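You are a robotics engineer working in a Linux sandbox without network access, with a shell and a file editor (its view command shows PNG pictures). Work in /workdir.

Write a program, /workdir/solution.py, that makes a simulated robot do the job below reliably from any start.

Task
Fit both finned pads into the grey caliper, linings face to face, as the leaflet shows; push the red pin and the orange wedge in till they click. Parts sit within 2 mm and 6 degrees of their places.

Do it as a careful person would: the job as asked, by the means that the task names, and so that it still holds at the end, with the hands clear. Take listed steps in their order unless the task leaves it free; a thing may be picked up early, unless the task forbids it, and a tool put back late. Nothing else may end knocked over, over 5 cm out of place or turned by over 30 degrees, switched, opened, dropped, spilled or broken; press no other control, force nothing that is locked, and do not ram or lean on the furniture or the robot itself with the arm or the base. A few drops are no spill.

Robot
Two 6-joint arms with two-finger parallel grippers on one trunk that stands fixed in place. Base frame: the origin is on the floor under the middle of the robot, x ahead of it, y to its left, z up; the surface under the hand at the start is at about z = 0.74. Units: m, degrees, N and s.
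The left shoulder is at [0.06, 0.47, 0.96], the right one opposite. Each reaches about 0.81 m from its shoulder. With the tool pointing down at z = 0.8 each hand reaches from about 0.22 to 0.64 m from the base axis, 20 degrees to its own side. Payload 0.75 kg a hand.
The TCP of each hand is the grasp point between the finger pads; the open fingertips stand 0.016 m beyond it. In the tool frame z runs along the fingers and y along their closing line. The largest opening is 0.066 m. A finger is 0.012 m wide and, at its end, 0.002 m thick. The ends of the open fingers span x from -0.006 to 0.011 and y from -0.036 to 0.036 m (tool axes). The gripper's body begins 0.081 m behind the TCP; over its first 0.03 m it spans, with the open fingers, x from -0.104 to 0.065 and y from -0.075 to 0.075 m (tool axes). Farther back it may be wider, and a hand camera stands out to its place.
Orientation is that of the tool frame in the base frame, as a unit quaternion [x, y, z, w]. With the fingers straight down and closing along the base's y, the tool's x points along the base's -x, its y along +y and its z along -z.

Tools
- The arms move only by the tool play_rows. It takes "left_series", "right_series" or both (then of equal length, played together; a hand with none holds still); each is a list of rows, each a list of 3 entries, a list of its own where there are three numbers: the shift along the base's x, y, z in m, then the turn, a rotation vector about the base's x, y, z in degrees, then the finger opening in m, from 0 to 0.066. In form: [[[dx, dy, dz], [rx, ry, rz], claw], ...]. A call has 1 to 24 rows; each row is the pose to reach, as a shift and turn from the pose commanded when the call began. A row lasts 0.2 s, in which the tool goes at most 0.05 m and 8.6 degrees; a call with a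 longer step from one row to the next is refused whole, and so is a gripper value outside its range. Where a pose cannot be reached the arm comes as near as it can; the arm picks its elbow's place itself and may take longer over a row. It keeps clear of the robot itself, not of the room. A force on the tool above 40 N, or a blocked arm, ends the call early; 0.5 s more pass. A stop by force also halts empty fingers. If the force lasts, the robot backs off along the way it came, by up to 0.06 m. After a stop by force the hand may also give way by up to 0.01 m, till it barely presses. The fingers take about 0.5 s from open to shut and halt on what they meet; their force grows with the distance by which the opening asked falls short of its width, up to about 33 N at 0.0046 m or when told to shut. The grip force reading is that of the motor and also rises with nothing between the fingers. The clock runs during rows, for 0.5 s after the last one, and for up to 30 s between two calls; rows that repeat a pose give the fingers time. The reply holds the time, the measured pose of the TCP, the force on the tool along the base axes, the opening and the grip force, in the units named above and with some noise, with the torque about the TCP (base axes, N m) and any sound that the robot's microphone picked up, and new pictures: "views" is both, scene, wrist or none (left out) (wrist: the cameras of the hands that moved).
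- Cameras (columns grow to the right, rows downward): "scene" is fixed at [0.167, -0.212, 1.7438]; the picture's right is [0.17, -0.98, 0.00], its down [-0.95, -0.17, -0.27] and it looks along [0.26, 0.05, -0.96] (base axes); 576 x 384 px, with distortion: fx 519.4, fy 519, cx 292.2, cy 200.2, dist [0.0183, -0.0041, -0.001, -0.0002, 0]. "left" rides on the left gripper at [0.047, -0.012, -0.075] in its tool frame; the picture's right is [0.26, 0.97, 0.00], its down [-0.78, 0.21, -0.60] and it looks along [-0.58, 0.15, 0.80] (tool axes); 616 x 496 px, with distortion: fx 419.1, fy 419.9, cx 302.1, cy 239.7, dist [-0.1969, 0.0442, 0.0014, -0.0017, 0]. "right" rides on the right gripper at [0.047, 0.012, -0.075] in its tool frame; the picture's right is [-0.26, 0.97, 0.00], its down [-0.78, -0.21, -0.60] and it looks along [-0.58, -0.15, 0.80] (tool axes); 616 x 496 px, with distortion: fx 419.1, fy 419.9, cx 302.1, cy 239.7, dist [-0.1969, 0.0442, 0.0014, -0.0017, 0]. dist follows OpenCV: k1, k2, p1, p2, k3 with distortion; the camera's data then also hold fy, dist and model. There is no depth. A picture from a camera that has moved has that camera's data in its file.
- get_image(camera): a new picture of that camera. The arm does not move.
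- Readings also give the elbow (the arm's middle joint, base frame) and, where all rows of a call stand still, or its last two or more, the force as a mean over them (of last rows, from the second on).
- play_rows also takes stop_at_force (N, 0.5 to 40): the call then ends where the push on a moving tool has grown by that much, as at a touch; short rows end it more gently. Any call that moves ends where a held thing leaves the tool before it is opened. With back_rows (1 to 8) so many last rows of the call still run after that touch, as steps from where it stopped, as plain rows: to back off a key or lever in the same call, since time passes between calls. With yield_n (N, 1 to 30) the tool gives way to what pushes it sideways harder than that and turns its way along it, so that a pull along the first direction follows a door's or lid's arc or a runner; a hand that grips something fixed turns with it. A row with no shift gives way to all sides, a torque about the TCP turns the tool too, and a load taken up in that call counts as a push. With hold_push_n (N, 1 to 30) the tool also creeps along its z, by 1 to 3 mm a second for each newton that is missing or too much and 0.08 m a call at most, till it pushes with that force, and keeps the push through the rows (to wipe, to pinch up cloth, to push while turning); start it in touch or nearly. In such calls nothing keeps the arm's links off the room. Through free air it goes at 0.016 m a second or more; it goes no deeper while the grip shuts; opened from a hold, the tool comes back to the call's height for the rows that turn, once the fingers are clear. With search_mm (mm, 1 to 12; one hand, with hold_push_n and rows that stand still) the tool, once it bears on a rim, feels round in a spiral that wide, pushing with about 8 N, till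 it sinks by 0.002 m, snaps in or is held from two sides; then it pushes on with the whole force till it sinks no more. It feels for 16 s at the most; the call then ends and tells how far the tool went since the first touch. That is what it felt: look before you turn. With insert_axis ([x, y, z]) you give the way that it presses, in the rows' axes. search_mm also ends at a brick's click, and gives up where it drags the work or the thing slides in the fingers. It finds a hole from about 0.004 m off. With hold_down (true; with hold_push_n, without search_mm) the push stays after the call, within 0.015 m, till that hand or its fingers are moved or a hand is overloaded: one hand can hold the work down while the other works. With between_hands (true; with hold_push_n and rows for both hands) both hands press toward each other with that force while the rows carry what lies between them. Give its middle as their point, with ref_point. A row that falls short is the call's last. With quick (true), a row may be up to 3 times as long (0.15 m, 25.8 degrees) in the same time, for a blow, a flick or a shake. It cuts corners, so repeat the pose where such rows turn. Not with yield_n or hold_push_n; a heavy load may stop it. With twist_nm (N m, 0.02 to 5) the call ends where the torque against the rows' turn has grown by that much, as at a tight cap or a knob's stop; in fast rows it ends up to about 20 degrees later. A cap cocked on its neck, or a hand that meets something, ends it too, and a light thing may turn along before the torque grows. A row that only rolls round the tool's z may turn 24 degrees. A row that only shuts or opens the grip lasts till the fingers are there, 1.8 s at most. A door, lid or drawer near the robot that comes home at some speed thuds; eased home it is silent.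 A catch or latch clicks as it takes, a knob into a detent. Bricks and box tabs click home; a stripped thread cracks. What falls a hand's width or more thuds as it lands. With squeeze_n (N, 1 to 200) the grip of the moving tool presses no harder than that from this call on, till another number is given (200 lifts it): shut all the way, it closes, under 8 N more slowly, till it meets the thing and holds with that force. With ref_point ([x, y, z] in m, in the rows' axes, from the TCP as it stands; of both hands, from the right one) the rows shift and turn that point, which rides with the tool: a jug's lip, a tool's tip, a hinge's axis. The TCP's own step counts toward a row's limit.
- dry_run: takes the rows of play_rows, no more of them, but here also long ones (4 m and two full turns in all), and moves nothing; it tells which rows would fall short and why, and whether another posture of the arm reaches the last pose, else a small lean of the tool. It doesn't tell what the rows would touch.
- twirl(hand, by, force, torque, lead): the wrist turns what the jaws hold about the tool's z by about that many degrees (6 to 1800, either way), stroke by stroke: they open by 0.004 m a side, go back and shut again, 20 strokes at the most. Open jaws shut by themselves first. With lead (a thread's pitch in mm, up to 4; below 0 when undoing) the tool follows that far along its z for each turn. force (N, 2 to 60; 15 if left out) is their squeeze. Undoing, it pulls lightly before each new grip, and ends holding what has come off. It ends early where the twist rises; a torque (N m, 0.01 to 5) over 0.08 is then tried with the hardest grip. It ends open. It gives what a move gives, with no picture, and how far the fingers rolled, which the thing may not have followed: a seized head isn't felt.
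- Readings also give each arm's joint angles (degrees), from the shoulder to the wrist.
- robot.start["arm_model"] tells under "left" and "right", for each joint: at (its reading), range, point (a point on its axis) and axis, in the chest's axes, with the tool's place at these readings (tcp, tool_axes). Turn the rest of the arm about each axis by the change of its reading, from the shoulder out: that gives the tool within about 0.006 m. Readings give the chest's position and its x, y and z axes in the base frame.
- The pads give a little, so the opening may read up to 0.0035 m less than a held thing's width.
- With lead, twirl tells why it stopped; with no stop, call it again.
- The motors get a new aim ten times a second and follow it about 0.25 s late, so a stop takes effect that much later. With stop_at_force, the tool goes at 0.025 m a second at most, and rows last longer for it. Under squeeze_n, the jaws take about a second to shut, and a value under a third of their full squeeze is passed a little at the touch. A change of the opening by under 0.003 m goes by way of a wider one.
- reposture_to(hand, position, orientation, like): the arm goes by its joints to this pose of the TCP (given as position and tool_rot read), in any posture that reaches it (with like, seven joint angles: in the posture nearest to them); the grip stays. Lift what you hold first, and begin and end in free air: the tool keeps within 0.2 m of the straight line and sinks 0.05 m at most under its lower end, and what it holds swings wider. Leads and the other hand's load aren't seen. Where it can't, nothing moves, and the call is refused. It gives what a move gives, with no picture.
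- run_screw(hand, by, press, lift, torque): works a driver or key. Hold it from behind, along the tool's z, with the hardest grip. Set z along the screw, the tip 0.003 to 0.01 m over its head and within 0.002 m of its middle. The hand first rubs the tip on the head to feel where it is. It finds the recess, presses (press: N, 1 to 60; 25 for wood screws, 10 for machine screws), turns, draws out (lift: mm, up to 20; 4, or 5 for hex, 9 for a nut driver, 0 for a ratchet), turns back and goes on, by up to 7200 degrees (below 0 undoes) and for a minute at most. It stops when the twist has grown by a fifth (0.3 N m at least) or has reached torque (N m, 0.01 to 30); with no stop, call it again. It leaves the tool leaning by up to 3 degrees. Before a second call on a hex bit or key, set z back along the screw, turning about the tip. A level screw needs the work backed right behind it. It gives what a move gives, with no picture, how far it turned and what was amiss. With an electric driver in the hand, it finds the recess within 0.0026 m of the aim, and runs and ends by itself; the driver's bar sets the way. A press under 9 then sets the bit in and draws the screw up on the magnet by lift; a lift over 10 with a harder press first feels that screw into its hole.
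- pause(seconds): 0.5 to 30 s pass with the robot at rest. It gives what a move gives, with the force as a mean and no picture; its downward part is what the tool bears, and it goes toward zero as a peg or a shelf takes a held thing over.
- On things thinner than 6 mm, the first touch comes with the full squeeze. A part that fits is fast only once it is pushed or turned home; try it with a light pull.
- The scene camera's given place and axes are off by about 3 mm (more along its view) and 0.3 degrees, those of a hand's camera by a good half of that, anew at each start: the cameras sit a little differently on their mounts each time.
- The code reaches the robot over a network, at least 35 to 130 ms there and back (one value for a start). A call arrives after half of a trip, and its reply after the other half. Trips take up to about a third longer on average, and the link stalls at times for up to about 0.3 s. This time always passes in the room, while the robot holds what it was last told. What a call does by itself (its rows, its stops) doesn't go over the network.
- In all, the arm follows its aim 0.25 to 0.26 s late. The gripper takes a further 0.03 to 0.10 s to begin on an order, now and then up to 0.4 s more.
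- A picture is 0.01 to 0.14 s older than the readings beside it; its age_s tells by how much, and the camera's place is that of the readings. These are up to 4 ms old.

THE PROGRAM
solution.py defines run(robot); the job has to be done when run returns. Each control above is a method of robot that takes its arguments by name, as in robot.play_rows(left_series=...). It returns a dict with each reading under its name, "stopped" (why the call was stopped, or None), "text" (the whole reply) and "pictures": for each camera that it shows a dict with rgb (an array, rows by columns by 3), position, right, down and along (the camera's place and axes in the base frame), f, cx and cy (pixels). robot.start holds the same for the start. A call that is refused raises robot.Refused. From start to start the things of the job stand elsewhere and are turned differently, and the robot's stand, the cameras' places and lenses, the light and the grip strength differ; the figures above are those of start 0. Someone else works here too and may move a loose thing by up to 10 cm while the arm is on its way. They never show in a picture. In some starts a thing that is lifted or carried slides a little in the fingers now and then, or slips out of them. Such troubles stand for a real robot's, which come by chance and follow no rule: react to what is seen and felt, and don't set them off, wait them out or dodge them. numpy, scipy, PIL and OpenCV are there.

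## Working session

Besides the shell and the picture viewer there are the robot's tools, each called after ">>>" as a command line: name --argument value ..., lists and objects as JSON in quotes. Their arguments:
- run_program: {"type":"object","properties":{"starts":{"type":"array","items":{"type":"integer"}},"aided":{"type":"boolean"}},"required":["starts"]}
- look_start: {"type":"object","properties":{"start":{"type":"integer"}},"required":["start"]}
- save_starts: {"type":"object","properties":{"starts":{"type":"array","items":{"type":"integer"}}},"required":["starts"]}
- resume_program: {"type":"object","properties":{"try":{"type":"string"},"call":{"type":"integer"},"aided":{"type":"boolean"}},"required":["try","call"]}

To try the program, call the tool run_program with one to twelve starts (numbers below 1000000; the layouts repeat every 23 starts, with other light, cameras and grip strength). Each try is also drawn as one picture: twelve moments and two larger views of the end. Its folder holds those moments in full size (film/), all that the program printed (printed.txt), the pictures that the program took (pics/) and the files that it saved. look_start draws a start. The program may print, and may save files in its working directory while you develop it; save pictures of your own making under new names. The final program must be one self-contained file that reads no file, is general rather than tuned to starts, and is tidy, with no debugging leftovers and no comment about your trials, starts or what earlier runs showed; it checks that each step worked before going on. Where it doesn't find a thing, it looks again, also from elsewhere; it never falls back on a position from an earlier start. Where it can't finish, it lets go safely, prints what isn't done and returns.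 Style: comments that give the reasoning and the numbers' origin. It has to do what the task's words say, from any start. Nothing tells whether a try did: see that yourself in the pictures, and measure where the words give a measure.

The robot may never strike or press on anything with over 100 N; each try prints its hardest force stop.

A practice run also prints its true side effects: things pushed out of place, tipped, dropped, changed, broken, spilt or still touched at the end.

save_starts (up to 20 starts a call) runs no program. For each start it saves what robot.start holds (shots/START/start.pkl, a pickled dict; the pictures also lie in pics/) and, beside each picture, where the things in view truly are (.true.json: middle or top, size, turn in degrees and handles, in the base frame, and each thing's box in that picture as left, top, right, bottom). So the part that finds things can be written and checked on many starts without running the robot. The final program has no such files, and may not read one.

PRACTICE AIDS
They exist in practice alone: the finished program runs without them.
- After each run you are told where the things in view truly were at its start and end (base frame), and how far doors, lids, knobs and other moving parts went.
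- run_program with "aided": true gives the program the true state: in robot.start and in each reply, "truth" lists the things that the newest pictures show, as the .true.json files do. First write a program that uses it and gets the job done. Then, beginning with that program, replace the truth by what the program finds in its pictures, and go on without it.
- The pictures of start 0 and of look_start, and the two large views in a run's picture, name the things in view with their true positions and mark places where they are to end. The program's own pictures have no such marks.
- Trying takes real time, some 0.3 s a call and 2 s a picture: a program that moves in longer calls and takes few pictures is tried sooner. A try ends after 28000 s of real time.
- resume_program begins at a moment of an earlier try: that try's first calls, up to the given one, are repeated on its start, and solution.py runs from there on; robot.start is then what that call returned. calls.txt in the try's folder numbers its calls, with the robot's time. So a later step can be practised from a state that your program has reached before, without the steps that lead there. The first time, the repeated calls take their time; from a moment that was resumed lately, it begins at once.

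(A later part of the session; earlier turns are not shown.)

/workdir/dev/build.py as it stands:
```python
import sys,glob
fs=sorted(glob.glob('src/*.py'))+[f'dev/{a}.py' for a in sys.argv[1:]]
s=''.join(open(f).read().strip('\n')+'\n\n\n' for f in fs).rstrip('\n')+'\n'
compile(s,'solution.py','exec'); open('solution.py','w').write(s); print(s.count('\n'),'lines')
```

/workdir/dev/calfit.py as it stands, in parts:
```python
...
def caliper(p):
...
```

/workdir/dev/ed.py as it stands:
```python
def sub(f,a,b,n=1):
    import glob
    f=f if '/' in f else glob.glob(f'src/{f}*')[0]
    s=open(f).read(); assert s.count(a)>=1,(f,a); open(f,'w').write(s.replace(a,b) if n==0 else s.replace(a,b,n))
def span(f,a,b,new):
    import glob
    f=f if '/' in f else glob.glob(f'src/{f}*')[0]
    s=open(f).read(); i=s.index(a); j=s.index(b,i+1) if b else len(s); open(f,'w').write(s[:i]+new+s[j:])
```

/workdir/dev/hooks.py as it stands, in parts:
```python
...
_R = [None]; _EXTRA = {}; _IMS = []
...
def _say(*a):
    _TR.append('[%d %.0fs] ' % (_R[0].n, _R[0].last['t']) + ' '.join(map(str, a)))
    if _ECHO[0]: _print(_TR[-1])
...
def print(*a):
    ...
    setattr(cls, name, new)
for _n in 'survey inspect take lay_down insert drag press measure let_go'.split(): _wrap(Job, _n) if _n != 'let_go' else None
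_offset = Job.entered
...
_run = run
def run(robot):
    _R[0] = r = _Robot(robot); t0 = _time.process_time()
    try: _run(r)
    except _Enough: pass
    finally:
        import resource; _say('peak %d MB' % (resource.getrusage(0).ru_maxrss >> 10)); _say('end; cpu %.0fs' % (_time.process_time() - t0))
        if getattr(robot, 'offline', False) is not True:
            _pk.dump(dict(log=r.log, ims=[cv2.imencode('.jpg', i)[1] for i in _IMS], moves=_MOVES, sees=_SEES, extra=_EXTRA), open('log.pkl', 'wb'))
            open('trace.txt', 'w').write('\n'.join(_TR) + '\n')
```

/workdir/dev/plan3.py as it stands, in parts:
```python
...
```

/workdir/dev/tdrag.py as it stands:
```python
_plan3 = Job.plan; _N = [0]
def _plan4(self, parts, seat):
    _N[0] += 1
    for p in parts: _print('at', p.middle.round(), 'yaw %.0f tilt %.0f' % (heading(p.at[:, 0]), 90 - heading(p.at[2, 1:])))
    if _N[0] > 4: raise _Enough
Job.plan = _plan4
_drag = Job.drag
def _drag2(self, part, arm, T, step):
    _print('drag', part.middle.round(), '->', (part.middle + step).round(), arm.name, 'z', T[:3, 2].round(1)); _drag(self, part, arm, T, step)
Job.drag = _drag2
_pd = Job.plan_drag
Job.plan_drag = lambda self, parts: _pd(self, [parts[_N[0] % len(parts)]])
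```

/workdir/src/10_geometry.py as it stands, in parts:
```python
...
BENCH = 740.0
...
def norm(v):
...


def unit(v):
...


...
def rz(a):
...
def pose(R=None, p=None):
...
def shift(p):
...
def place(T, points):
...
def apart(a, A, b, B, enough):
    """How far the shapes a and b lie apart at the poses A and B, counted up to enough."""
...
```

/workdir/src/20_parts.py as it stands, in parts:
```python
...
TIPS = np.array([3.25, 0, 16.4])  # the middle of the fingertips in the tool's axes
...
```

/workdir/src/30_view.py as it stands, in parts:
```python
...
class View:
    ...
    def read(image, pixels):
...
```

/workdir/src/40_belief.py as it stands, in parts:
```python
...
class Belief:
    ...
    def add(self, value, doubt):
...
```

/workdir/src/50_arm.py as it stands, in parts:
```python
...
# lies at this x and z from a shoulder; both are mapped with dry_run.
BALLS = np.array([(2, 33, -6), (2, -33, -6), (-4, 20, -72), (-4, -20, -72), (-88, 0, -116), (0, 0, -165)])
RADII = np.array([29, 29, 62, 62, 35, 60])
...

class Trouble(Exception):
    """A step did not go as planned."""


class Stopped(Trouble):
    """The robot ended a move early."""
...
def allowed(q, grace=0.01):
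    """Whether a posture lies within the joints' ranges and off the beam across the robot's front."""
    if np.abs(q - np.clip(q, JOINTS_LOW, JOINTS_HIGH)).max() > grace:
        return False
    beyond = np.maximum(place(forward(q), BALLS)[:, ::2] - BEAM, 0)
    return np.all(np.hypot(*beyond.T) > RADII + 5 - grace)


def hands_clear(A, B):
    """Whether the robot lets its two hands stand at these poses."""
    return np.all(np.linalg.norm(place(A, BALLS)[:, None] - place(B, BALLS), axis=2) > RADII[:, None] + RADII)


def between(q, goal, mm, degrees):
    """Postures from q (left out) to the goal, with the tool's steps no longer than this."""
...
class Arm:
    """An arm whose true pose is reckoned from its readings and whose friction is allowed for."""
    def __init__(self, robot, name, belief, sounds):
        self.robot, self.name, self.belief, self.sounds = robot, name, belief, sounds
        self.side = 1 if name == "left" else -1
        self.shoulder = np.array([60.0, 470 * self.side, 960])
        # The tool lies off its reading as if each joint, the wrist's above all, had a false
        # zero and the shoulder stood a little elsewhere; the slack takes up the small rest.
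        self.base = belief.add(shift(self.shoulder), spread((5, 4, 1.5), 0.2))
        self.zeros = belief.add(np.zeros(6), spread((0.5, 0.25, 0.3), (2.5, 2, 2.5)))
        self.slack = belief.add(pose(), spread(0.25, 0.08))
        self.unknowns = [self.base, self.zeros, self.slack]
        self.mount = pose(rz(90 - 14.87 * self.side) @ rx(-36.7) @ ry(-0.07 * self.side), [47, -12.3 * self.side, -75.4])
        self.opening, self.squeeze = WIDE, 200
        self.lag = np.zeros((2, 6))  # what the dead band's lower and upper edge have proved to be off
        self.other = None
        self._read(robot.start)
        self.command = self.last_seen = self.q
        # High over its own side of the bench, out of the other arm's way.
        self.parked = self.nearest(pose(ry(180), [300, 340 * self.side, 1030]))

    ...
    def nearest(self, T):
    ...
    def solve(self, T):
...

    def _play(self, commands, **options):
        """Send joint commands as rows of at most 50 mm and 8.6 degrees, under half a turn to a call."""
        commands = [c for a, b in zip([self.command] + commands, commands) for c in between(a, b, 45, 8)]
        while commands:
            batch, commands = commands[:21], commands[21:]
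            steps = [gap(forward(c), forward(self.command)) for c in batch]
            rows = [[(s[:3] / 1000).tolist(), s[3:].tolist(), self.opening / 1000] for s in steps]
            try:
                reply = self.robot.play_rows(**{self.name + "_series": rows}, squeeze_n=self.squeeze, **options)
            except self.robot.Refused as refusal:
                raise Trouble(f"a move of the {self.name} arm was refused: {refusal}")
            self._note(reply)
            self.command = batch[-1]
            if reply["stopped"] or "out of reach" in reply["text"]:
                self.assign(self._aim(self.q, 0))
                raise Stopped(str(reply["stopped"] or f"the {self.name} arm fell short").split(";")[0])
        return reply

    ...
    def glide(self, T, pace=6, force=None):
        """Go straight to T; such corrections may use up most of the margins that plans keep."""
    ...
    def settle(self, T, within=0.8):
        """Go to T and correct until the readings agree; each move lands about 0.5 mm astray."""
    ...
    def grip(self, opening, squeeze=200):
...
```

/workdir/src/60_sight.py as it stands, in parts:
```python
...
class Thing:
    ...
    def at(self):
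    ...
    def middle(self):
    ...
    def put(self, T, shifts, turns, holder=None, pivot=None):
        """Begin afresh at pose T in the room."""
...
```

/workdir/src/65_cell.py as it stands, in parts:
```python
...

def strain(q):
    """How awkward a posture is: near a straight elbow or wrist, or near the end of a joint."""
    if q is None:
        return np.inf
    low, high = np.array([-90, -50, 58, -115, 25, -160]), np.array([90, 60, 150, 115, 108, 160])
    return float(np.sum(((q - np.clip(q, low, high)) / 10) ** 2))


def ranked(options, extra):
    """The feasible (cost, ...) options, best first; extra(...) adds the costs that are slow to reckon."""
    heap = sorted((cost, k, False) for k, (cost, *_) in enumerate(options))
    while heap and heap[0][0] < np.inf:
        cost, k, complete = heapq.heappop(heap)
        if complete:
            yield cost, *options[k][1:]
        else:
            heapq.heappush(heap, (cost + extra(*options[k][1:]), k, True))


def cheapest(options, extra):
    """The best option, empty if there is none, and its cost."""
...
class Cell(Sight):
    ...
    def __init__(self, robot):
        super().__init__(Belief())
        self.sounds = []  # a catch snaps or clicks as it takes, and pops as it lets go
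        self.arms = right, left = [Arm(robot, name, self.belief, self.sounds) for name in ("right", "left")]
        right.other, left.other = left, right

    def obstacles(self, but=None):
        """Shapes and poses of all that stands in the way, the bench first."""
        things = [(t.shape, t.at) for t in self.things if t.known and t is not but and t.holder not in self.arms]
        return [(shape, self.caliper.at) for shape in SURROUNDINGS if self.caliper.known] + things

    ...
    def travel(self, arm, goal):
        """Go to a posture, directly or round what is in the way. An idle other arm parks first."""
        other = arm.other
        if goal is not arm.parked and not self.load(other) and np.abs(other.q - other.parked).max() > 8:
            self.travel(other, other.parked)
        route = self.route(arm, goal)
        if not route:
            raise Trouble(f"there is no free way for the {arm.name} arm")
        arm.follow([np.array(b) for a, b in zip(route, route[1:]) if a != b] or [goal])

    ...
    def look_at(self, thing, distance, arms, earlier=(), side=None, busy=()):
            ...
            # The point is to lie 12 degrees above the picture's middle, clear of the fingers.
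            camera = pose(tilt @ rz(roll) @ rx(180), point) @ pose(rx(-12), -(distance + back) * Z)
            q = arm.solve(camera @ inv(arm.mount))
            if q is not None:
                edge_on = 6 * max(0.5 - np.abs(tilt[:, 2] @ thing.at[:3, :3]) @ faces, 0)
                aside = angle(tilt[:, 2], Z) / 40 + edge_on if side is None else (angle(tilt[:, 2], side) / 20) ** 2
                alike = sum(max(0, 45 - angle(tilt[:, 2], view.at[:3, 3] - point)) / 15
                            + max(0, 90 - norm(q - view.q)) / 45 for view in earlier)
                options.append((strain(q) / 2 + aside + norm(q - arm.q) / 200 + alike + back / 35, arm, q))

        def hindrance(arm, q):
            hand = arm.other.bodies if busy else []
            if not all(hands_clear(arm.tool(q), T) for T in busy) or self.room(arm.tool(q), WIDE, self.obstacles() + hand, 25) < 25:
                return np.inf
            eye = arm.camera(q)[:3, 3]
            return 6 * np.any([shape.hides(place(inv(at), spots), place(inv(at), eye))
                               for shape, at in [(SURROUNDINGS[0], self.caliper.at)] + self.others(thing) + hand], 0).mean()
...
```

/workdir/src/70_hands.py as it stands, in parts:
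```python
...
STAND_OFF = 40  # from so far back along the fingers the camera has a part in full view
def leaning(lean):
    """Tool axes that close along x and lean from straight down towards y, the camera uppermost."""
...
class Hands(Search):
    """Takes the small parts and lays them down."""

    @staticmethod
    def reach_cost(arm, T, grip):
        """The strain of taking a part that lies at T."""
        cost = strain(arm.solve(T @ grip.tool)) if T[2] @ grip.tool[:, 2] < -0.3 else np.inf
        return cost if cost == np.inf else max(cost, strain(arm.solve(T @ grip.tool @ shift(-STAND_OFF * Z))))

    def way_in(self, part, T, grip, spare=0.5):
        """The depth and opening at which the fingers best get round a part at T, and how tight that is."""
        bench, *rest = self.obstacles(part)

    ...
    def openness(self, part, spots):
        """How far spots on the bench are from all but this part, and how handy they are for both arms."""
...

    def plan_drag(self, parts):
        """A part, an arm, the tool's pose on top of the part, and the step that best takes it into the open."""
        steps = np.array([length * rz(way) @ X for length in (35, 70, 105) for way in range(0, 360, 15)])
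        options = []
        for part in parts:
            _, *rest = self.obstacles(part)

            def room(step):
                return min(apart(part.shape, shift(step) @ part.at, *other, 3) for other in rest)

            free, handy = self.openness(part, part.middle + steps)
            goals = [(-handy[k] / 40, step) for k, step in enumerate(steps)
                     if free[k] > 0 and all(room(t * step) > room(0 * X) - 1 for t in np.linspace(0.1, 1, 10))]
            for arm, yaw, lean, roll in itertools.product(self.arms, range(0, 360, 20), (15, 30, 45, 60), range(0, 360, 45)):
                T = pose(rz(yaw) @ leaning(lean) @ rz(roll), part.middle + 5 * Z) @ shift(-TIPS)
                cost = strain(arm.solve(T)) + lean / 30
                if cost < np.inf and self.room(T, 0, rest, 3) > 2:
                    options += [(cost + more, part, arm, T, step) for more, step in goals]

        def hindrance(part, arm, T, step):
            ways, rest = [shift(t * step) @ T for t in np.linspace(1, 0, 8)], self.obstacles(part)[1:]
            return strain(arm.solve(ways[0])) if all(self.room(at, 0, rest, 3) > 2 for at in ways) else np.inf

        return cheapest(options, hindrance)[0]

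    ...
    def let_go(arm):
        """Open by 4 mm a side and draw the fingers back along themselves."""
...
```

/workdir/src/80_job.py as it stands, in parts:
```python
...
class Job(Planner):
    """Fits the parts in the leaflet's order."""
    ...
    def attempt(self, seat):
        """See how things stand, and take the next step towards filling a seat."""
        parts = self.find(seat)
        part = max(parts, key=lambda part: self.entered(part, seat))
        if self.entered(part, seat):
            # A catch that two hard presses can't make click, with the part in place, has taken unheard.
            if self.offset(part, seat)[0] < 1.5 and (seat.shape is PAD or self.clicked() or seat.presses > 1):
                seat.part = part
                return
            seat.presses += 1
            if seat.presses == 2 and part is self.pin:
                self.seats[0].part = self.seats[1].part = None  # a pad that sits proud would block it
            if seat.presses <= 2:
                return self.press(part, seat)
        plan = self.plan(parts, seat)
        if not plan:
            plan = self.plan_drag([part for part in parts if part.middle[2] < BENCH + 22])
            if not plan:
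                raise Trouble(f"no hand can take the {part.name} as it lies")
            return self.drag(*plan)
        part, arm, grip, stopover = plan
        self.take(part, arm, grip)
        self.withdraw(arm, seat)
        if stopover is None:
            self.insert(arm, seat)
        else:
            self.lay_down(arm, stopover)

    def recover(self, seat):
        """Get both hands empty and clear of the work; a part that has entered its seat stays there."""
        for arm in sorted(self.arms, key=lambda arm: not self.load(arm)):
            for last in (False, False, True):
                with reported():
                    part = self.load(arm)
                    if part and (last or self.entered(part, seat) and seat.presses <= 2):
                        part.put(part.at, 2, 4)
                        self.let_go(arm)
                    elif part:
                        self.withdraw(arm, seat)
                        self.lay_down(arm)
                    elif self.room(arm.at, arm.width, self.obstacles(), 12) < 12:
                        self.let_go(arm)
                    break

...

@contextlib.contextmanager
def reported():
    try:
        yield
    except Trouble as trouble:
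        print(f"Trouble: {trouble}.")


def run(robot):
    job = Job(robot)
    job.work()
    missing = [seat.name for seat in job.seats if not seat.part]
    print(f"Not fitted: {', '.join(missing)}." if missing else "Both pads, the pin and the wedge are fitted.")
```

```bash
cd /workdir && python3 - <<'E'
import re
exec(open('dev/ed.py').read())
span('50','BALLS = np.array','class Trouble','''BALLS = np.array([(3, 23, -2), (3, -23, -2), (0, 30, -47), (0, -30, -47), (0, 54, -86), (0, -54, -86),
                  (-87, 0, -114), (2, 0, -154), (54, 0, -80)])
RADII = np.array([27, 27, 42, 42, 33, 33, 33, 45, 15]) + 8  # the map is good to 8 mm
BEAM = np.array([110, -131])


''')
sub('50','> RADII + 5 - grace)','> RADII - grace)')
sub('50','> RADII[:, None] + RADII)','> RADII[:, None] + RADII - 16)')
span('65','def strain(q):','def ranked','')
sub('50','''    def _play(self''','''    def strain(self, q):
        """How awkward a posture is: near a straight elbow or wrist, the end of a joint or an earlier failure."""
        low, high = np.array([-90, -50, 58, -115, 25, -160]), np.array([90, 60, 150, 115, 108, 160])
        failures = sum(max(3 - norm(q - failed) / 7, 0) for failed in self.failed)
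        return norm((q - np.clip(q, low, high)) / 10) ** 2 + failures

    def cost(self, T):
        q = self.solve(T)
        return np.inf if q is None else self.strain(q)

    def _play(self''')
sub('50','''        self.other = None
''','''        self.failed = []  # postures at which a step went wrong
        self.other = None
''')
for n in ('65','70','80'):
    import glob; f=glob.glob(f'src/{n}_*')[0]; s=open(f).read()
    s=s.replace('strain(arm.solve(ways[0]))','arm.cost(ways[0])').replace('strain(arm.solve(T @ grip.tool @ shift(-STAND_OFF * Z)))','arm.cost(T @ grip.tool @ shift(-STAND_OFF * Z))')
    s=re.sub(r'strain\(arm\.solve\(([^()]*)\)\)',r'arm.cost(\1)',s).replace('(strain(q) / 2','(arm.strain(q) / 2'); open(f,'w').write(s)
sub('65','''        right.other, left.other = left, right
''','''        right.other, left.other = left, right
        self.errand = None  # the arm that was last sent somewhere, and its posture there
''')
sub('65','''        route = self.route(arm, goal)
''','''        self.errand = arm, goal
        route = self.route(arm, goal)
''')
sub('65','''    def obstacles(self''','''    @contextlib.contextmanager
    def trying(self):
        """Report a trouble and go on; the next try then prefers another posture."""
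        self.errand = None
        try:
            yield
        except Trouble as trouble:
            print(f"Trouble: {trouble}.")
            if self.errand:
                self.errand[0].failed.append(self.errand[1])

    def obstacles(self''')
span('80','@contextlib.contextmanager\ndef reported','def run(','')
f=glob.glob('src/80_*')[0]; s=open(f).read().replace('with reported():','with self.trying():'); open(f,'w').write(s)
span('70','    def plan_drag','    @staticmethod\n    def let_go','''    def slides(self, part):
        """Steps by which a part can slide into the open: the cost, the step, and where the tips begin."""
        _, *rest = self.obstacles(part)
        steps = np.array([length * rz(way) @ X for length in (35, 70, 105) for way in range(0, 360, 15)])
        corners = place(part.at, part.shape.corners) - part.middle

        def room(step):
            return min(apart(part.shape, shift(step) @ part.at, *other, 3) for other in rest)

        least = room(0 * X) - 1
        for step, free, handy in zip(steps, *self.openness(part, part.middle + steps)):
            if free > 0 and all(room(t * step) > least for t in np.linspace(0.1, 1, 10)):
                way = unit(step)
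                yield 0.5 - handy / 40, step, ((corners @ way).min() - 7) * way
                # The tips also catch in the groove between a pad's lining and its fins.
                if part in self.pads and abs(part.at[:3, 2] @ way) > 0.7:
                    yield -handy / 40, step, 0 * way

    def plan_slide(self, parts):
        """The part to slide, the arm, the tool's pose at the beginning and its step."""
        options = []
        for part in parts:
            slides = list(self.slides(part))
            for arm, yaw, lean, roll in itertools.product(self.arms, range(0, 360, 20), (15, 35, 55), range(0, 360, 45)):
                T = pose(rz(yaw) @ leaning(lean) @ rz(roll), part.middle + 3 * Z) @ shift(-TIPS)
                cost = arm.cost(T) + lean / 30
                options += [(cost + more, part, arm, shift(start) @ T, step - start / 3)
                            for more, step, start in slides if cost < np.inf]

        def hindrance(part, arm, T, step):
            tools, rest = [shift(t * step) @ T for t in np.linspace(0, 1, 8)], self.obstacles(part)[1:]
            cost = arm.cost(tools[0]) + arm.cost(tools[-1])
            return cost if cost < np.inf and all(self.room(at, 0, rest, 3) > 2 for at in tools) else np.inf

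        return cheapest(options, hindrance)[0]

    def slide(self, parts):
        """Sweep a part that no grip gets round over the bench, with the shut fingertips."""
        plan = self.plan_slide([part for part in parts if part.middle[2] < BENCH + 22])
        if not plan:
            raise Trouble(f"no hand can take the {parts[0].name} as it lies")
        part, arm, T, step = plan
        arm.opening = 0
        self.travel(arm, arm.nearest(shift(25 * Z) @ T))
        for _ in range(4):
            T = shift(-self.room(T, 0, self.obstacles(), 5) * Z) @ T
        arm.settle(shift(4 * Z) @ T, 1.5)
        arm.glide(T, 2, -3 * Z)
        part.put(shift(0.75 * step) @ part.at, 10, 15)  # it lags behind the tips
        arm.glide(shift(step) @ T, 4, -3 * Z)
        self.let_go(arm)

''')
span('80','            plan = self.plan_drag','        part, arm, grip, stopover = plan','''            return self.slide(parts)
''')
for f in ('dev/plan1.py','dev/hooks.py','dev/tdrag.py'):
    s=open(f).read().replace('plan_drag','plan_slide').replace('insert drag','insert slide').replace('Job.drag','Job.slide'); open(f,'w').write(s)
E
grep -n "strain(" src/*; time python3 dev/plan3.py 115 127 135 136 206 213 215 233 234 241 242 243 247; python3 dev/plan1.py
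```

```text
src/50_arm.py:160:    def strain(self, q):
src/50_arm.py:168:        return np.inf if q is None else self.strain(q)
src/65_cell.py:138:                options.append((arm.strain(q) / 2 + aside + norm(q - arm.q) / 200 + alike + back / 35, arm, q))
115 [450. -20.] DRAGl[-31.  31.] l28/68/11(0.0 1.0) | DRAGl[-68.  18.] l28/106(0.0 1.0)>r28/60 | . | r28/42 | 8s
127 [500.  80.] l28/60 | DRAGr[-77. -21.] r28/68/-6(1.9 1.2) | r8/47/-11(0.0 0.7)s0.1 | l28/26 | 3s
135 [ 500. -120.] r28/86>l28/68/11(0.0 1.0)s0.9 | FAIL nodrag | . | r28/42 | 7s
136 [500. 130.] l40/76(0.0 0.3)>l28/44 | DRAGl[-105.    0.] l28/66>r28/68/-11(0.0 1.0)s2.8 | r8/24(0.0 1.1)s1.5 | l28/18 | 14s
206 [450. -20.] l28/44 | DRAGl[18. 30.] l40/76/10(0.0 1.2)>r28/60 | r8/38/-27(0.1 1.1) | r28/34(0.0 0.2) | 8s
213 [450.  30.] r28/66>l28/44 | DRAGr[-30. -18.] r28/86/8(0.2 0.7)>r28/60 | r8/38(0.2 1.1) | r28/42 | 14s
215 [450.  80.] l28/68 | DRAGr[-21. -78.] r28/76(2.3 0.0) | r8/40/12(0.7 1.0) | r28/37/16(0.4 0.0)s0.1 | 2s
233 [450. -20.] l28/44 | DRAGr[ 18. -30.] r40/76/10(0.0 0.6)>r28/60 | . | r28/42 | 8s
234 [ 500. -120.] l28/68/11(0.0 1.0)s0.9 | DRAGr[-105.    0.] r28/96(0.0 3.2)>r28/60 | r8/24(0.0 1.1) | r28/26 | 10s
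241 [ 500. -120.] r28/76>l28/68/11(0.0 1.0)s0.9 | DRAGl[-101.  -27.] r28/60 | . | r28/42 | 4s
242 [ 500. -120.] r28/76>l28/68/11(0.0 1.0)s0.9 | DRAGl[-9. 34.] l28/76/-15(2.8 2.5)>r28/60 | . | r28/42 | 11s
243 [ 450. -120.] r28/76>l28/68 | DRAGl[-80.   0.] l28/116(0.3 0.0)>r28/60 | r8/40/12(0.3 1.0) | r28/26 | 13s
247 [450. -70.] l28/44(0.4 0.0)s0.2 | DRAGl[-105.    0.] r28/60(0.0 2.1) | r8/34/-13(0.1 1.2) | r28/42/-6 | 3s
 0 [500. -70.] l28/60(0.3 2.8)s1.3 | r28/60/6(0.0 1.2) | . | r28/42 | 6s
 1 [450.  80.] l28/60 | r28/60(0.3 0.6) | . | r28/50 | 1s
 2 [450. -20.] l28/52(0.0 0.1) | r28/68/11(0.2 1.0) | r8/40/-12(0.0 1.0) | r28/42(0.2 0.0) | 1s
 3 [450. -70.] l28/68/11(0.0 1.1) | l40/76(0.0 0.3)>r28/60 | . | r28/42 | 7s
 4 [450.  30.] l28/68(0.1 0.0) | r28/86(0.0 2.1)>r28/52 | . | r28/34 | 9s
 5 [450. -70.] l28/60 | l28/96>r28/60 | . | r28/34(0.0 0.6) | 8s
 6 [450.  80.] l28/60 | l40/76(0.0 0.3)>r28/60 | . | r28/37/16(0.7 2.0)s0.1 | 12s
 7 [450. -70.] l28/52 | l28/76>r28/60 | . | r28/42 | 10s
 8 [450.  30.] l28/44 | r28/60/6(0.1 0.5) | r8/38(0.2 1.1) | r28/42 | 2s
 9 [450.  80.] l36/76(0.0 0.1)>l28/44 | r28/60/6(0.1 0.5) | r8/40/-12(0.0 1.0) | r28/50(1.4 0.0) | 15s
10 [ 500. -120.] l28/68/11(0.9 3.5)s0.9 | l28/116/8(1.3 3.7)>r28/60 | . | r28/42 | 11s
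11 [500.  80.] l28/44 | r28/68s1.0 | r8/45(0.0 0.9)s0.1 | r28/51/11s0.3 | 2s
12 [450. -20.] l28/60(0.1 0.0) | l36/76>r28/60 | . | r28/42 | 11s
13 [500.  80.] l28/60/-6(0.7 0.5) | l28/76(0.0 2.0)>r28/68s1.0 | r8/40/-12(0.4 1.0)s0.3 | r28/44/16(1.2 0.0)s1.3 | 8s
14 [450. -20.] l28/60 | l28/76>r28/60 | . | r28/26 | 12s
15 [450. -20.] r28/76>l28/44 | r28/106(0.1 0.0)>r28/60 | . | r28/42 | 19s
16 [ 500. -120.] l28/68/11(1.2 1.1)s0.9 | r28/60/-6(0.0 3.8) | . | r28/42 | 16s
17 [450.  80.] l28/52(0.6 1.7) | r28/84 | . | r28/50 | 2s
18 [ 450. -120.] r28/76>l28/68 | r28/68/-11(0.0 3.2) | . | r28/42 | 14s
19 [450.  80.] l28/68 | l40/76(0.0 0.3)>r28/60 | r8/47/-11(0.0 0.7) | r28/50(0.1 0.0) | 4s
20 [ 450. -120.] l28/68 | r28/60 | r8/31(0.0 1.2) | r28/26 | 1s
21 [450.  80.] l28/44 | r28/52 | r8/40/-12(0.2 1.0) | l28/28/11(0.1 0.0)s0.1 | 1s
22 [500. 130.] l28/68(0.1 0.0) | l28/106/-8(0.0 1.8)>r28/68/-11(0.0 1.0)s2.8 | r8/45(0.0 0.9)s1.0 | l28/26 | 5s
real	0m56.543s
user	1m47.060s
sys	0m0.151s
```

```bash
cd /workdir && python3 - <<'E'
exec(open('dev/ed.py').read())
sub('50','max(3 - norm(q - failed) / 7, 0)','max(2 - norm(q - failed) / 8, 0)')
E
cat > dev/tdist.py <<'E'
# practice only: false beliefs and fingers that open by themselves, to exercise the recovery
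_D = [None]; _DONE = set()
def _dice():
    if _D[0] is None: _D[0] = np.random.default_rng(int(np.asarray(_R[0].start['pictures']['scene']['rgb']).sum()))
    return _D[0]
_plan3 = Job.plan
def _plan4(self, parts, seat):
    d = _dice()
    if ('m', seat.name) not in _DONE:
        _DONE.add(('m', seat.name))
        if d.random() < _PMOVE:
            part = (_plan3(self, parts, seat) or parts)[0]
            group = [part] if part in self.pads else [self.pin_board] + [p for p in (self.pin, self.wedge) if not p.holder]
            rest = [(t.shape, t.at) for t in self.things if t not in group and t.known]
            for _ in range(200):
                c = group[0].middle; v = d.uniform(25, 100) * rz(d.uniform(0, 360)) @ X
                M = shift(c + v) @ pose(rz(d.uniform(-25, 25))) @ shift(-c)
                if 300 < (c + v)[0] < 500 and abs((c + v)[1] - self.caliper.at[1, 3]) < 215 and min(apart(group[0].shape, M @ group[0].at, *o, 20) for o in rest) > 12: break
            for t in group: t.unknown.value = M @ t.unknown.value
            _say('TEST moved', group[0].name, v.round()); _print('TEST moved', group[0].name, v[:2].round())
    return _plan3(self, parts, seat)
Job.plan = _plan4
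_follow3 = Arm.follow; _J = [None]
_ins = Job.insert
def _ins2(self, arm, seat):
    _J[0] = None
    if ('d', seat.name) not in _DONE:
        _DONE.add(('d', seat.name))
        if _dice().random() < _PDROP: _J[0] = seat.name
    return _ins(self, arm, seat)
Job.insert = _ins2
def _follow4(self, path, *a, **k):
    if _J[0] and self.opening == 0 and self.width > 3:
        way = [c for a_, b in zip([self.q] + path, path) for c in between(a_, b, 10, 5)]
        _follow3(self, way[:_dice().integers(1, len(way) + 1)][::-4][::-1])
        _say('TEST drop', _J[0], self.at[:3, 3].round()); _print('TEST drop', _J[0], self.at[:3, 3].round()); _J[0] = None
        self.grip(self.width + 8); self.grip(0); raise Stopped('TEST: it left the tool ' + str(_R[0].n))
    return _follow3(self, path, *a, **k)
Arm.follow = _follow4
_PMOVE, _PDROP = .4, .45
E
python3 dev/build.py hooks tdist
```

```text
2096 lines
```

>>> run_program --starts '[1,2,20,40,77,80,32,7]' --aided true

```text
start 1: the program ran to its end; ended at 886 s after 341 calls; force stops 0; side effects: none; picture: runs/028_start1/film.png
truly, at the start (base frame, m): finned pad middle [0.497, 0.204, 0.743], turned 157.0 degrees; finned pad middle [0.359, 0.049, 0.743], turned 180.0 degrees; pad pin middle [0.293, -0.063, 0.766], turned 22.0 degrees; transport wedge middle [0.363, -0.058, 0.779], turned -82.0 degrees; pad board middle [0.313, 0.12, 0.752], turned -120.0 degrees; pin board middle [0.328, -0.062, 0.754], turned -82.0 degrees; chain box middle [0.325, -0.23, 0.754], turned -2.0 degrees; address label middle [0.49, -0.29, 0.815], turned -90.0 degrees; cleat box middle [0.31, -0.31, 0.753], turned 3.0 degrees; label feeder middle [0.516, -0.29, 0.777], turned -90.0 degrees; sealant bottle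 middle [0.285, -0.385, 0.777], turned -90.0 degrees; rim tape roll middle [0.37, -0.385, 0.753], turned -90.0 degrees; brake leaflet middle [0.662, 0.183, 0.873], turned -91.0 degrees; bar end stopper middle [0.35, 0.442, 0.768], turned -90.0 degrees
truly, at the end (base frame, m): finned pad middle [0.45, 0.073, 0.834], turned -90.0 degrees; finned pad middle [0.45, 0.087, 0.834], turned 90.0 degrees; pad pin middle [0.45, 0.073, 0.837], turned 0.0 degrees; transport wedge middle [0.45, 0.08, 0.847], turned -90.0 degrees; sealant bottle middle [0.285, -0.385, 0.777], turned -90.0 degrees; cleat box middle [0.31, -0.31, 0.753], turned 3.0 degrees; rim tape roll middle [0.37, -0.385, 0.753], turned -90.0 degrees; address label middle [0.49, -0.29, 0.815], turned -90.0 degrees; chain box middle [0.325, -0.23, 0.754], turned -2.0 degrees; label feeder middle [0.516, -0.29, 0.777], turned -90.0 degrees; shipping carton left bottom flap middle [0.328, -0.535, 0.748], turned to 0.0 degrees (shut 90.0, open 0.0); pad board middle [0.313, 0.12, 0.752], turned -120.0 degrees; shipping carton left wall middle [0.415, -0.535, 0.748], turned to 2.0 degrees (shut 90.0, open 0.0); right grip rest middle [0.35, 0.56, 0.756], turned -90.0 degrees; shipping carton front bottom flap middle [0.324, -0.565, 0.742], turned to 0.0 degrees (shut 90.0, open 0.0); flanged grip middle [0.35, 0.597, 0.772], turned -3.0 degrees
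truly, parts that move: shipping carton left bottom flap turns from 90 (shut) to 0 (open) degrees: 0 at the start, 0 to 0 on the way, 0 at the end; shipping carton left wall turns from 90 (shut) to 0 (open) degrees: 2 at the start, 2 to 2 on the way, 2 at the end; shipping carton front bottom flap turns from 90 (shut) to 0 (open) degrees: 0 at the start, 0 to 0 on the way, 0 at the end; shipping carton left top flap turns from 90 (shut) to 0 (open) degrees: 0 at the start, 0 to 0 on the way, 0 at the end
TEST moved pad [-18.  22.]
Trouble: the pad is no longer where it was.
TEST drop pin [302. -87. 847.]
Trouble: TEST: it left the tool 189.
Trouble: the right hand does not hold the pin.
TEST moved pin board [ -0. -61.]
Trouble: the wedge is no longer where it was.
Both pads, the pin and the wedge are fitted.

start 2: the program ran to its end; ended at 1198 s after 448 calls; force stops 0; side effects: none; picture: runs/028_start2/film.png
truly, at the start (base frame, m): finned pad middle [0.312, 0.078, 0.743], turned -24.0 degrees; finned pad middle [0.401, 0.208, 0.751], turned -118.0 degrees; pad pin middle [0.389, -0.174, 0.766], turned -22.0 degrees; transport wedge middle [0.443, -0.219, 0.779], turned -126.0 degrees; pin board middle [0.415, -0.198, 0.754], turned -126.0 degrees; chain box middle [0.325, -0.33, 0.754], turned -2.0 degrees; address label middle [0.49, -0.39, 0.815], turned -90.0 degrees; pad board middle [0.39, 0.14, 0.752], turned -81.0 degrees; label feeder middle [0.516, -0.39, 0.777], turned -90.0 degrees; cleat box middle [0.31, -0.41, 0.753], turned 3.0 degrees; bar end stopper middle [0.35, 0.342, 0.768], turned -90.0 degrees; sealant bottle middle [0.285, -0.485, 0.777], turned -90.0 degrees; lock collar middle [0.35, 0.403, 0.772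], turned 2.0 degrees; rim tape roll middle [0.37, -0.485, 0.753], turned -90.0 degrees; brake leaflet middle [0.66, 0.051, 0.873], turned -83.0 degrees; right grip rest middle [0.35, 0.46, 0.756], turned -90.0 degrees
truly, at the end (base frame, m): finned pad middle [0.45, -0.013, 0.835], turned 90.0 degrees; finned pad middle [0.45, -0.027, 0.834], turned -90.0 degrees; pad pin middle [0.45, -0.027, 0.837], turned 0.0 degrees; transport wedge middle [0.45, -0.02, 0.847], turned -89.0 degrees; bar end stopper middle [0.35, 0.342, 0.768], turned -90.0 degrees; lock collar middle [0.35, 0.403, 0.772], turned 2.0 degrees; chain box middle [0.325, -0.33, 0.754], turned -2.0 degrees; cleat box middle [0.31, -0.41, 0.753], turned 3.0 degrees; address label middle [0.49, -0.39, 0.815], turned -90.0 degrees; sealant bottle middle [0.285, -0.485, 0.777], turned -90.0 degrees; flanged grip middle [0.35, 0.497, 0.772], turned -3.0 degrees; right grip rest middle [0.35, 0.46, 0.756], turned -90.0 degrees; rim tape roll middle [0.37, -0.485, 0.753], turned -90.0 degrees; label feeder middle [0.516, -0.39, 0.777], turned -90.0 degrees; pin board middle [0.416, -0.198, 0.754], turned -126.0 degrees; pad board middle [0.39, 0.14, 0.752], turned -81.0 degrees
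truly, parts that move: shipping carton left bottom flap turns from 90 (shut) to 0 (open) degrees: 0 at the start, 0 to 0 on the way, 0 at the end; shipping carton left wall turns from 90 (shut) to 0 (open) degrees: 2 at the start, 2 to 2 on the way, 2 at the end; shipping carton front bottom flap turns from 90 (shut) to 0 (open) degrees: 0 at the start, 0 to 0 on the way, 0 at the end
TEST moved pad [ -4. -41.]
TEST drop first pad [400. 198. 804.]
Trouble: TEST: it left the tool 53.
Trouble: the left hand does not hold the pad.
TEST drop second pad [331.  53. 878.]
Trouble: TEST: it left the tool 145.
Trouble: the right hand does not hold the pad.
TEST moved pin board [26. 20.]
Trouble: the pin is no longer where it was.
TEST drop pin [ 407. -160.  825.]
Trouble: TEST: it left the tool 282.
Trouble: the right hand does not hold the pin.
Both pads, the pin and the wedge are fitted.

start 20: the program ran to its end; ended at 870 s after 336 calls; force stops 0; side effects: none; picture: runs/028_start20/film.png
truly, at the start (base frame, m): finned pad middle [0.322, -0.01, 0.743], turned 125.0 degrees; finned pad middle [0.314, -0.085, 0.743], turned 148.0 degrees; pad pin middle [0.42, -0.275, 0.766], turned 15.0 degrees; transport wedge middle [0.49, -0.278, 0.779], turned -89.0 degrees; pad board middle [0.4, 0.015, 0.752], turned -90.0 degrees; address label middle [0.49, -0.49, 0.815], turned -90.0 degrees; pin board middle [0.455, -0.278, 0.754], turned -89.0 degrees; chain box middle [0.325, -0.43, 0.754], turned -2.0 degrees; bar end stopper middle [0.35, 0.242, 0.768], turned -90.0 degrees; brake leaflet middle [0.655, -0.072, 0.873], turned -85.0 degrees; label feeder middle [0.516, -0.49, 0.777], turned -90.0 degrees; cleat box middle [0.31, -0.51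, 0.753], turned 3.0 degrees; lock collar middle [0.35, 0.303, 0.772], turned 2.0 degrees; sealant bottle middle [0.285, -0.585, 0.777], turned -90.0 degrees; rim tape roll middle [0.37, -0.585, 0.753], turned -90.0 degrees; right grip rest middle [0.35, 0.36, 0.756], turned -90.0 degrees
truly, at the end (base frame, m): finned pad middle [0.45, -0.127, 0.834], turned -90.0 degrees; finned pad middle [0.45, -0.113, 0.834], turned 90.0 degrees; pad pin middle [0.45, -0.127, 0.836], turned 13.0 degrees; transport wedge middle [0.45, -0.12, 0.847], turned -90.0 degrees; lock collar middle [0.35, 0.303, 0.772], turned 2.0 degrees; flanged grip middle [0.35, 0.397, 0.772], turned -3.0 degrees; bar end stopper middle [0.35, 0.242, 0.768], turned -90.0 degrees; right grip rest middle [0.35, 0.36, 0.756], turned -90.0 degrees; chain box middle [0.325, -0.43, 0.754], turned -2.0 degrees; address label middle [0.49, -0.49, 0.815], turned -90.0 degrees; cleat box middle [0.31, -0.51, 0.753], turned 3.0 degrees; pin board middle [0.455, -0.278, 0.754], turned -89.0 degrees; sealant bottle middle [0.285, -0.585, 0.777], turned -90.0 degrees; label feeder middle [0.516, -0.49, 0.777], turned -90.0 degrees; rim tape roll middle [0.37, -0.585, 0.753], turned -90.0 degrees; pad board middle [0.401, 0.015, 0.752], turned -90.0 degrees
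TEST moved pad [-22.  44.]
Trouble: the pad is no longer where it was.
TEST drop second pad [364. -57. 868.]
Trouble: TEST: it left the tool 143.
Trouble: the right hand does not hold the pad.
TEST moved pin board [-84.  10.]
Trouble: the wedge is no longer where it was.
Both pads, the pin and the wedge are fitted.

start 40: the program ran to its end; ended at 1477 s after 524 calls; force stops 0; side effects: none; picture: runs/028_start40/film.png
truly, at the start (base frame, m): finned pad middle [0.469, 0.155, 0.743], turned 149.0 degrees; finned pad middle [0.456, -0.157, 0.743], turned -68.0 degrees; pad pin middle [0.329, -0.028, 0.766], turned 12.0 degrees; transport wedge middle [0.399, -0.035, 0.779], turned -92.0 degrees; pad board middle [0.399, 0.215, 0.752], turned -90.0 degrees; chain box middle [0.325, -0.23, 0.754], turned -2.0 degrees; pin board middle [0.364, -0.033, 0.754], turned -92.0 degrees; address label middle [0.49, -0.29, 0.815], turned -90.0 degrees; cleat box middle [0.31, -0.31, 0.753], turned 3.0 degrees; label feeder middle [0.516, -0.29, 0.777], turned -90.0 degrees; sealant bottle middle [0.285, -0.385, 0.777], turned -90.0 degrees; brake leaflet middle [0.641, 0.212, 0.873], turned -78.0 degrees; rim tape roll middle [0.37, -0.385, 0.753], turned -90.0 degrees; bar end stopper middle [0.35, 0.442, 0.768], turned -90.0 degrees; lock collar middle [0.35, 0.503, 0.772], turned 2.0 degrees
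truly, at the end (base frame, m): finned pad middle [0.45, 0.073, 0.834], turned -90.0 degrees; finned pad middle [0.45, 0.087, 0.834], turned 90.0 degrees; pad pin middle [0.45, 0.073, 0.837], turned -175.0 degrees; transport wedge middle [0.555, 0.044, 0.742], turned -64.0 degrees; pin board middle [0.363, -0.033, 0.754], turned -92.0 degrees; brake leaflet middle [0.641, 0.212, 0.873], turned -78.0 degrees; pad board middle [0.399, 0.215, 0.752], turned -90.0 degrees; bar end stopper middle [0.35, 0.442, 0.768], turned -90.0 degrees; lock collar middle [0.35, 0.503, 0.772], turned 2.0 degrees; address label middle [0.49, -0.29, 0.815], turned -90.0 degrees; chain box middle [0.325, -0.23, 0.754], turned -2.0 degrees; label feeder middle [0.516, -0.29, 0.777], turned -90.0 degrees; right grip rest middle [0.35, 0.56, 0.756], turned -90.0 degrees; flanged grip middle [0.35, 0.597, 0.772], turned -3.0 degrees; cleat box middle [0.31, -0.31, 0.753], turned 3.0 degrees
truly, parts that move: shipping carton left bottom flap turns from 90 (shut) to 0 (open) degrees: 0 at the start, 0 to 0 on the way, 0 at the end; shipping carton left wall turns from 90 (shut) to 0 (open) degrees: 2 at the start, 2 to 2 on the way, 2 at the end; shipping carton front bottom flap turns from 90 (shut) to 0 (open) degrees: 0 at the start, 0 to 0 on the way, 0 at the end; shipping carton left top flap turns from 90 (shut) to 0 (open) degrees: 0 at the start, 0 to 0 on the way, 0 at the end
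TEST drop second pad [ 434. -129.  913.]
Trouble: TEST: it left the tool 111.
Trouble: the right hand does not hold the pad.
TEST moved pin board [ 67. -38.]
Trouble: the pin is no longer where it was.
TEST drop pin [440. -20. 854.]
Trouble: TEST: it left the tool 226.
Trouble: the right hand does not hold the pin.
TEST moved pin board [-30. -71.]
Trouble: the wedge is no longer where it was.
TEST drop wedge [452.  39. 936.]
Trouble: TEST: it left the tool 411.
Trouble: the right hand does not hold the wedge.
Trouble: the wedge is not to be found.
Trouble: no hand can take the wedge as it lies.
DEV STOP

start 77: the program ran to its end; ended at 702 s after 273 calls; force stops 0; side effects: none; picture: runs/028_start77/film.png
truly, at the start (base frame, m): finned pad middle [0.459, -0.057, 0.743], turned -39.0 degrees; finned pad middle [0.489, 0.159, 0.743], turned 89.0 degrees; pad pin middle [0.307, -0.1, 0.766], turned 3.0 degrees; transport wedge middle [0.375, -0.118, 0.779], turned -101.0 degrees; pin board middle [0.34, -0.11, 0.754], turned -101.0 degrees; pad board middle [0.4, 0.165, 0.752], turned -90.0 degrees; chain box middle [0.325, -0.28, 0.754], turned -2.0 degrees; address label middle [0.49, -0.34, 0.815], turned -90.0 degrees; cleat box middle [0.31, -0.36, 0.753], turned 3.0 degrees; bar end stopper middle [0.35, 0.392, 0.768], turned -90.0 degrees; label feeder middle [0.516, -0.34, 0.777], turned -90.0 degrees; sealant bottle middle [0.285, -0.435, 0.777], turned -90.0 degrees; rim tape roll middle [0.37, -0.435, 0.753], turned -90.0 degrees; brake leaflet middle [0.672, 0.023, 0.873], turned -93.0 degrees
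truly, at the end (base frame, m): finned pad middle [0.45, 0.037, 0.835], turned 90.0 degrees; finned pad middle [0.45, 0.023, 0.834], turned -90.0 degrees; pad pin middle [0.45, 0.023, 0.836], turned 1.0 degrees; transport wedge middle [0.45, 0.03, 0.847], turned -90.0 degrees; sealant bottle middle [0.285, -0.435, 0.777], turned -90.0 degrees; cleat box middle [0.31, -0.36, 0.753], turned 3.0 degrees; chain box middle [0.325, -0.28, 0.754], turned -2.0 degrees; address label middle [0.49, -0.34, 0.815], turned -90.0 degrees; rim tape roll middle [0.37, -0.435, 0.753], turned -90.0 degrees; label feeder middle [0.516, -0.34, 0.777], turned -90.0 degrees; pad board middle [0.4, 0.165, 0.752], turned -90.0 degrees; pin board middle [0.34, -0.11, 0.754], turned -100.0 degrees; shipping carton left bottom flap middle [0.328, -0.585, 0.748], turned to 0.0 degrees (shut 90.0, open 0.0); shipping carton left wall middle [0.415, -0.585, 0.748], turned to 2.0 degrees (shut 90.0, open 0.0); shipping carton front bottom flap middle [0.324, -0.615, 0.742], turned to 0.0 degrees (shut 90.0, open 0.0); shipping carton middle [0.415, -0.615, 0.742], turned -90.0 degrees
truly, parts that move: shipping carton left bottom flap turns from 90 (shut) to 0 (open) degrees: 0 at the start, 0 to 0 on the way, 0 at the end; shipping carton left wall turns from 90 (shut) to 0 (open) degrees: 2 at the start, 2 to 2 on the way, 2 at the end; shipping carton front bottom flap turns from 90 (shut) to 0 (open) degrees: 0 at the start, 0 to 0 on the way, 0 at the end; shipping carton left top flap turns from 90 (shut) to 0 (open) degrees: 0 at the start, 0 to 0 on the way, 0 at the end
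TEST drop second pad [454. -51. 891.]
Trouble: TEST: it left the tool 110.
Trouble: the right hand does not hold the pad.
Both pads, the pin and the wedge are fitted.

start 80: the program ran to its end; ended at 656 s after 239 calls; force stops 0; side effects: none; picture: runs/028_start80/film.png
truly, at the start (base frame, m): finned pad middle [0.476, 0.31, 0.743], turned -99.0 degrees; finned pad middle [0.315, -0.007, 0.743], turned -90.0 degrees; pad pin middle [0.389, -0.032, 0.766], turned 15.0 degrees; transport wedge middle [0.459, -0.035, 0.779], turned -89.0 degrees; pin board middle [0.424, -0.035, 0.754], turned -89.0 degrees; chain box middle [0.375, -0.23, 0.754], turned -2.0 degrees; cleat box middle [0.36, -0.31, 0.753], turned 3.0 degrees; address label middle [0.54, -0.29, 0.815], turned -90.0 degrees; pad board middle [0.45, 0.215, 0.752], turned -90.0 degrees; sealant bottle middle [0.335, -0.385, 0.777], turned -90.0 degrees; label feeder middle [0.566, -0.29, 0.777], turned -90.0 degrees; rim tape roll middle [0.42, -0.385, 0.753], turned -90.0 degrees; bar end stopper middle [0.4, 0.442, 0.768], turned -90.0 degrees
truly, at the end (base frame, m): finned pad middle [0.5, 0.073, 0.834], turned -90.0 degrees; finned pad middle [0.5, 0.087, 0.834], turned 90.0 degrees; pad pin middle [0.501, 0.011, 0.743], turned -4.0 degrees; transport wedge middle [0.459, -0.035, 0.779], turned -89.0 degrees; pin board middle [0.424, -0.034, 0.754], turned -89.0 degrees; pad board middle [0.45, 0.215, 0.752], turned -90.0 degrees; chain box middle [0.375, -0.23, 0.754], turned -2.0 degrees; brake leaflet middle [0.726, 0.11, 0.873], turned -91.0 degrees; address label middle [0.54, -0.29, 0.815], turned -90.0 degrees; lock collar middle [0.4, 0.503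, 0.772], turned 2.0 degrees; label feeder middle [0.566, -0.29, 0.777], turned -90.0 degrees; cleat box middle [0.36, -0.31, 0.753], turned 3.0 degrees; right grip rest middle [0.4, 0.56, 0.756], turned -90.0 degrees; flanged grip middle [0.4, 0.597, 0.772], turned -3.0 degrees; rim tape roll middle [0.42, -0.385, 0.753], turned -90.0 degrees
truly, parts that move: shipping carton left bottom flap turns from 90 (shut) to 0 (open) degrees: 0 at the start, 0 to 0 on the way, 0 at the end; shipping carton front bottom flap turns from 90 (shut) to 0 (open) degrees: 0 at the start, 0 to 0 on the way, 0 at the end; shipping carton left wall turns from 90 (shut) to 0 (open) degrees: 2 at the start, 2 to 2 on the way, 2 at the end; shipping carton left top flap turns from 90 (shut) to 0 (open) degrees: 0 at the start, 0 to 0 on the way, 0 at the end
TEST moved pad [-15. -73.]
Trouble: the pad is no longer where it was.
TEST drop pin [503. -13. 849.]
Trouble: TEST: it left the tool 189.
Trouble: the right hand does not hold the pin.
Trouble: no hand can take the pin as it lies.
DEV STOP

start 32: the program ran to its end; ended at 1461 s after 549 calls; force stops 8, the hardest at 40 N; side effects: none; picture: runs/028_start32/film.png
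truly, at the start (base frame, m): finned pad middle [0.304, 0.25, 0.75], turned -53.0 degrees; finned pad middle [0.433, 0.015, 0.743], turned -64.0 degrees; pad pin middle [0.339, -0.063, 0.766], turned -10.0 degrees; transport wedge middle [0.401, -0.095, 0.779], turned -114.0 degrees; pin board middle [0.369, -0.08, 0.754], turned -114.0 degrees; chain box middle [0.325, -0.23, 0.754], turned -2.0 degrees; address label middle [0.49, -0.29, 0.815], turned -90.0 degrees; cleat box middle [0.31, -0.31, 0.753], turned 3.0 degrees; label feeder middle [0.516, -0.29, 0.777], turned -90.0 degrees; pad board middle [0.336, 0.206, 0.752], turned -125.0 degrees; brake leaflet middle [0.675, 0.024, 0.873], turned -91.0 degrees; sealant bottle middle [0.285, -0.385, 0.777], turned -90.0 degrees; rim tape roll middle [0.37, -0.385, 0.753], turned -90.0 degrees; bar end stopper middle [0.35, 0.442, 0.768], turned -90.0 degrees
truly, at the end (base frame, m): finned pad middle [0.45, 0.073, 0.834], turned -90.0 degrees; finned pad middle [0.45, 0.087, 0.835], turned 90.0 degrees; pad pin middle [0.45, 0.073, 0.837], turned 179.0 degrees; transport wedge middle [0.45, 0.08, 0.847], turned -90.0 degrees; sealant bottle middle [0.285, -0.385, 0.777], turned -90.0 degrees; cleat box middle [0.31, -0.31, 0.753], turned 3.0 degrees; bar end stopper middle [0.35, 0.442, 0.768], turned -90.0 degrees; rim tape roll middle [0.37, -0.385, 0.753], turned -90.0 degrees; address label middle [0.49, -0.29, 0.815], turned -90.0 degrees; chain box middle [0.325, -0.23, 0.754], turned -2.0 degrees; lock collar middle [0.35, 0.503, 0.772], turned 2.0 degrees; pad board middle [0.336, 0.205, 0.752], turned -125.0 degrees; label feeder middle [0.516, -0.29, 0.777], turned -90.0 degrees; shipping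 carton left bottom flap middle [0.328, -0.535, 0.748], turned to 0.0 degrees (shut 90.0, open 0.0); right grip rest middle [0.35, 0.56, 0.756], turned -90.0 degrees; shipping carton left wall middle [0.415, -0.535, 0.748], turned to 2.0 degrees (shut 90.0, open 0.0)
truly, parts that move: shipping carton left bottom flap turns from 90 (shut) to 0 (open) degrees: 0 at the start, 0 to 0 on the way, 0 at the end; shipping carton left wall turns from 90 (shut) to 0 (open) degrees: 2 at the start, 2 to 2 on the way, 2 at the end; shipping carton left top flap turns from 90 (shut) to 0 (open) degrees: 0 at the start, 0 to 0 on the way, 0 at the end; shipping carton front bottom flap turns from 90 (shut) to 0 (open) degrees: 0 at the start, 0 to 0 on the way, 0 at the end
TEST drop pin [437. -17. 849.]
Trouble: TEST: it left the tool 136.
Trouble: the right hand does not hold the pin.
Trouble: the pin is not to be found.
TEST moved pin board [ -5. -25.]
Trouble: the wedge is no longer where it was.
TEST drop wedge [403. -74. 857.]
Trouble: TEST: it left the tool 405.
Trouble: the right hand does not hold the wedge.
Trouble: the wedge is not to be found.
Both pads, the pin and the wedge are fitted.

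start 7: the program ran to its end; ended at 1119 s after 424 calls; force stops 0; side effects: bp pad is still touched; picture: runs/028_start7/film.png
truly, at the start (base frame, m): finned pad middle [0.398, 0.163, 0.743], turned 69.0 degrees; finned pad middle [0.298, -0.014, 0.743], turned 175.0 degrees; pad pin middle [0.268, -0.139, 0.766], turned 32.0 degrees; transport wedge middle [0.335, -0.121, 0.779], turned -71.0 degrees; pad board middle [0.4, 0.065, 0.752], turned -90.0 degrees; bar end stopper middle [0.35, 0.292, 0.768], turned -90.0 degrees; lock collar middle [0.35, 0.353, 0.772], turned 2.0 degrees; pin board middle [0.302, -0.131, 0.754], turned -71.0 degrees; brake leaflet middle [0.639, -0.014, 0.873], turned -87.0 degrees; chain box middle [0.325, -0.38, 0.754], turned -2.0 degrees; right grip rest middle [0.35, 0.41, 0.756], turned -90.0 degrees; address label middle [0.49, -0.44, 0.815], turned -90.0 degrees; flanged grip middle [0.35, 0.447, 0.772], turned -3.0 degrees; cleat box middle [0.31, -0.46, 0.753], turned 3.0 degrees; label feeder middle [0.516, -0.44, 0.777], turned -90.0 degrees; sealant bottle middle [0.285, -0.535, 0.777], turned -90.0 degrees
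truly, at the end (base frame, m): finned pad middle [0.452, -0.064, 0.882], turned 90.0 degrees; finned pad middle [0.45, -0.077, 0.834], turned -90.0 degrees; pad pin middle [0.268, -0.139, 0.766], turned 32.0 degrees; pin board middle [0.302, -0.131, 0.754], turned -71.0 degrees; pad board middle [0.4, 0.065, 0.752], turned -90.0 degrees; brake leaflet middle [0.639, -0.014, 0.873], turned -87.0 degrees; chain box middle [0.325, -0.38, 0.754], turned -2.0 degrees; bar end stopper middle [0.35, 0.292, 0.768], turned -90.0 degrees; address label middle [0.49, -0.44, 0.815], turned -90.0 degrees; label feeder middle [0.516, -0.44, 0.777], turned -90.0 degrees; cleat box middle [0.31, -0.46, 0.753], turned 3.0 degrees; lock collar middle [0.35, 0.353, 0.772], turned 2.0 degrees
truly, parts that move: shipping carton left bottom flap turns from 90 (shut) to 0 (open) degrees: 0 at the start, 0 to 0 on the way, 0 at the end
TEST moved pad [25. 14.]
Trouble: the pad is no longer where it was.
TEST drop first pad [452. -47. 932.]
Trouble: TEST: it left the tool 89.
Trouble: the left hand does not hold the pad.
TEST moved pad [ 11. -33.]
Trouble: the second pad is not to be seen in the fingers.
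Trouble: the second pad does not enter the caliper.
DEV STOP
```

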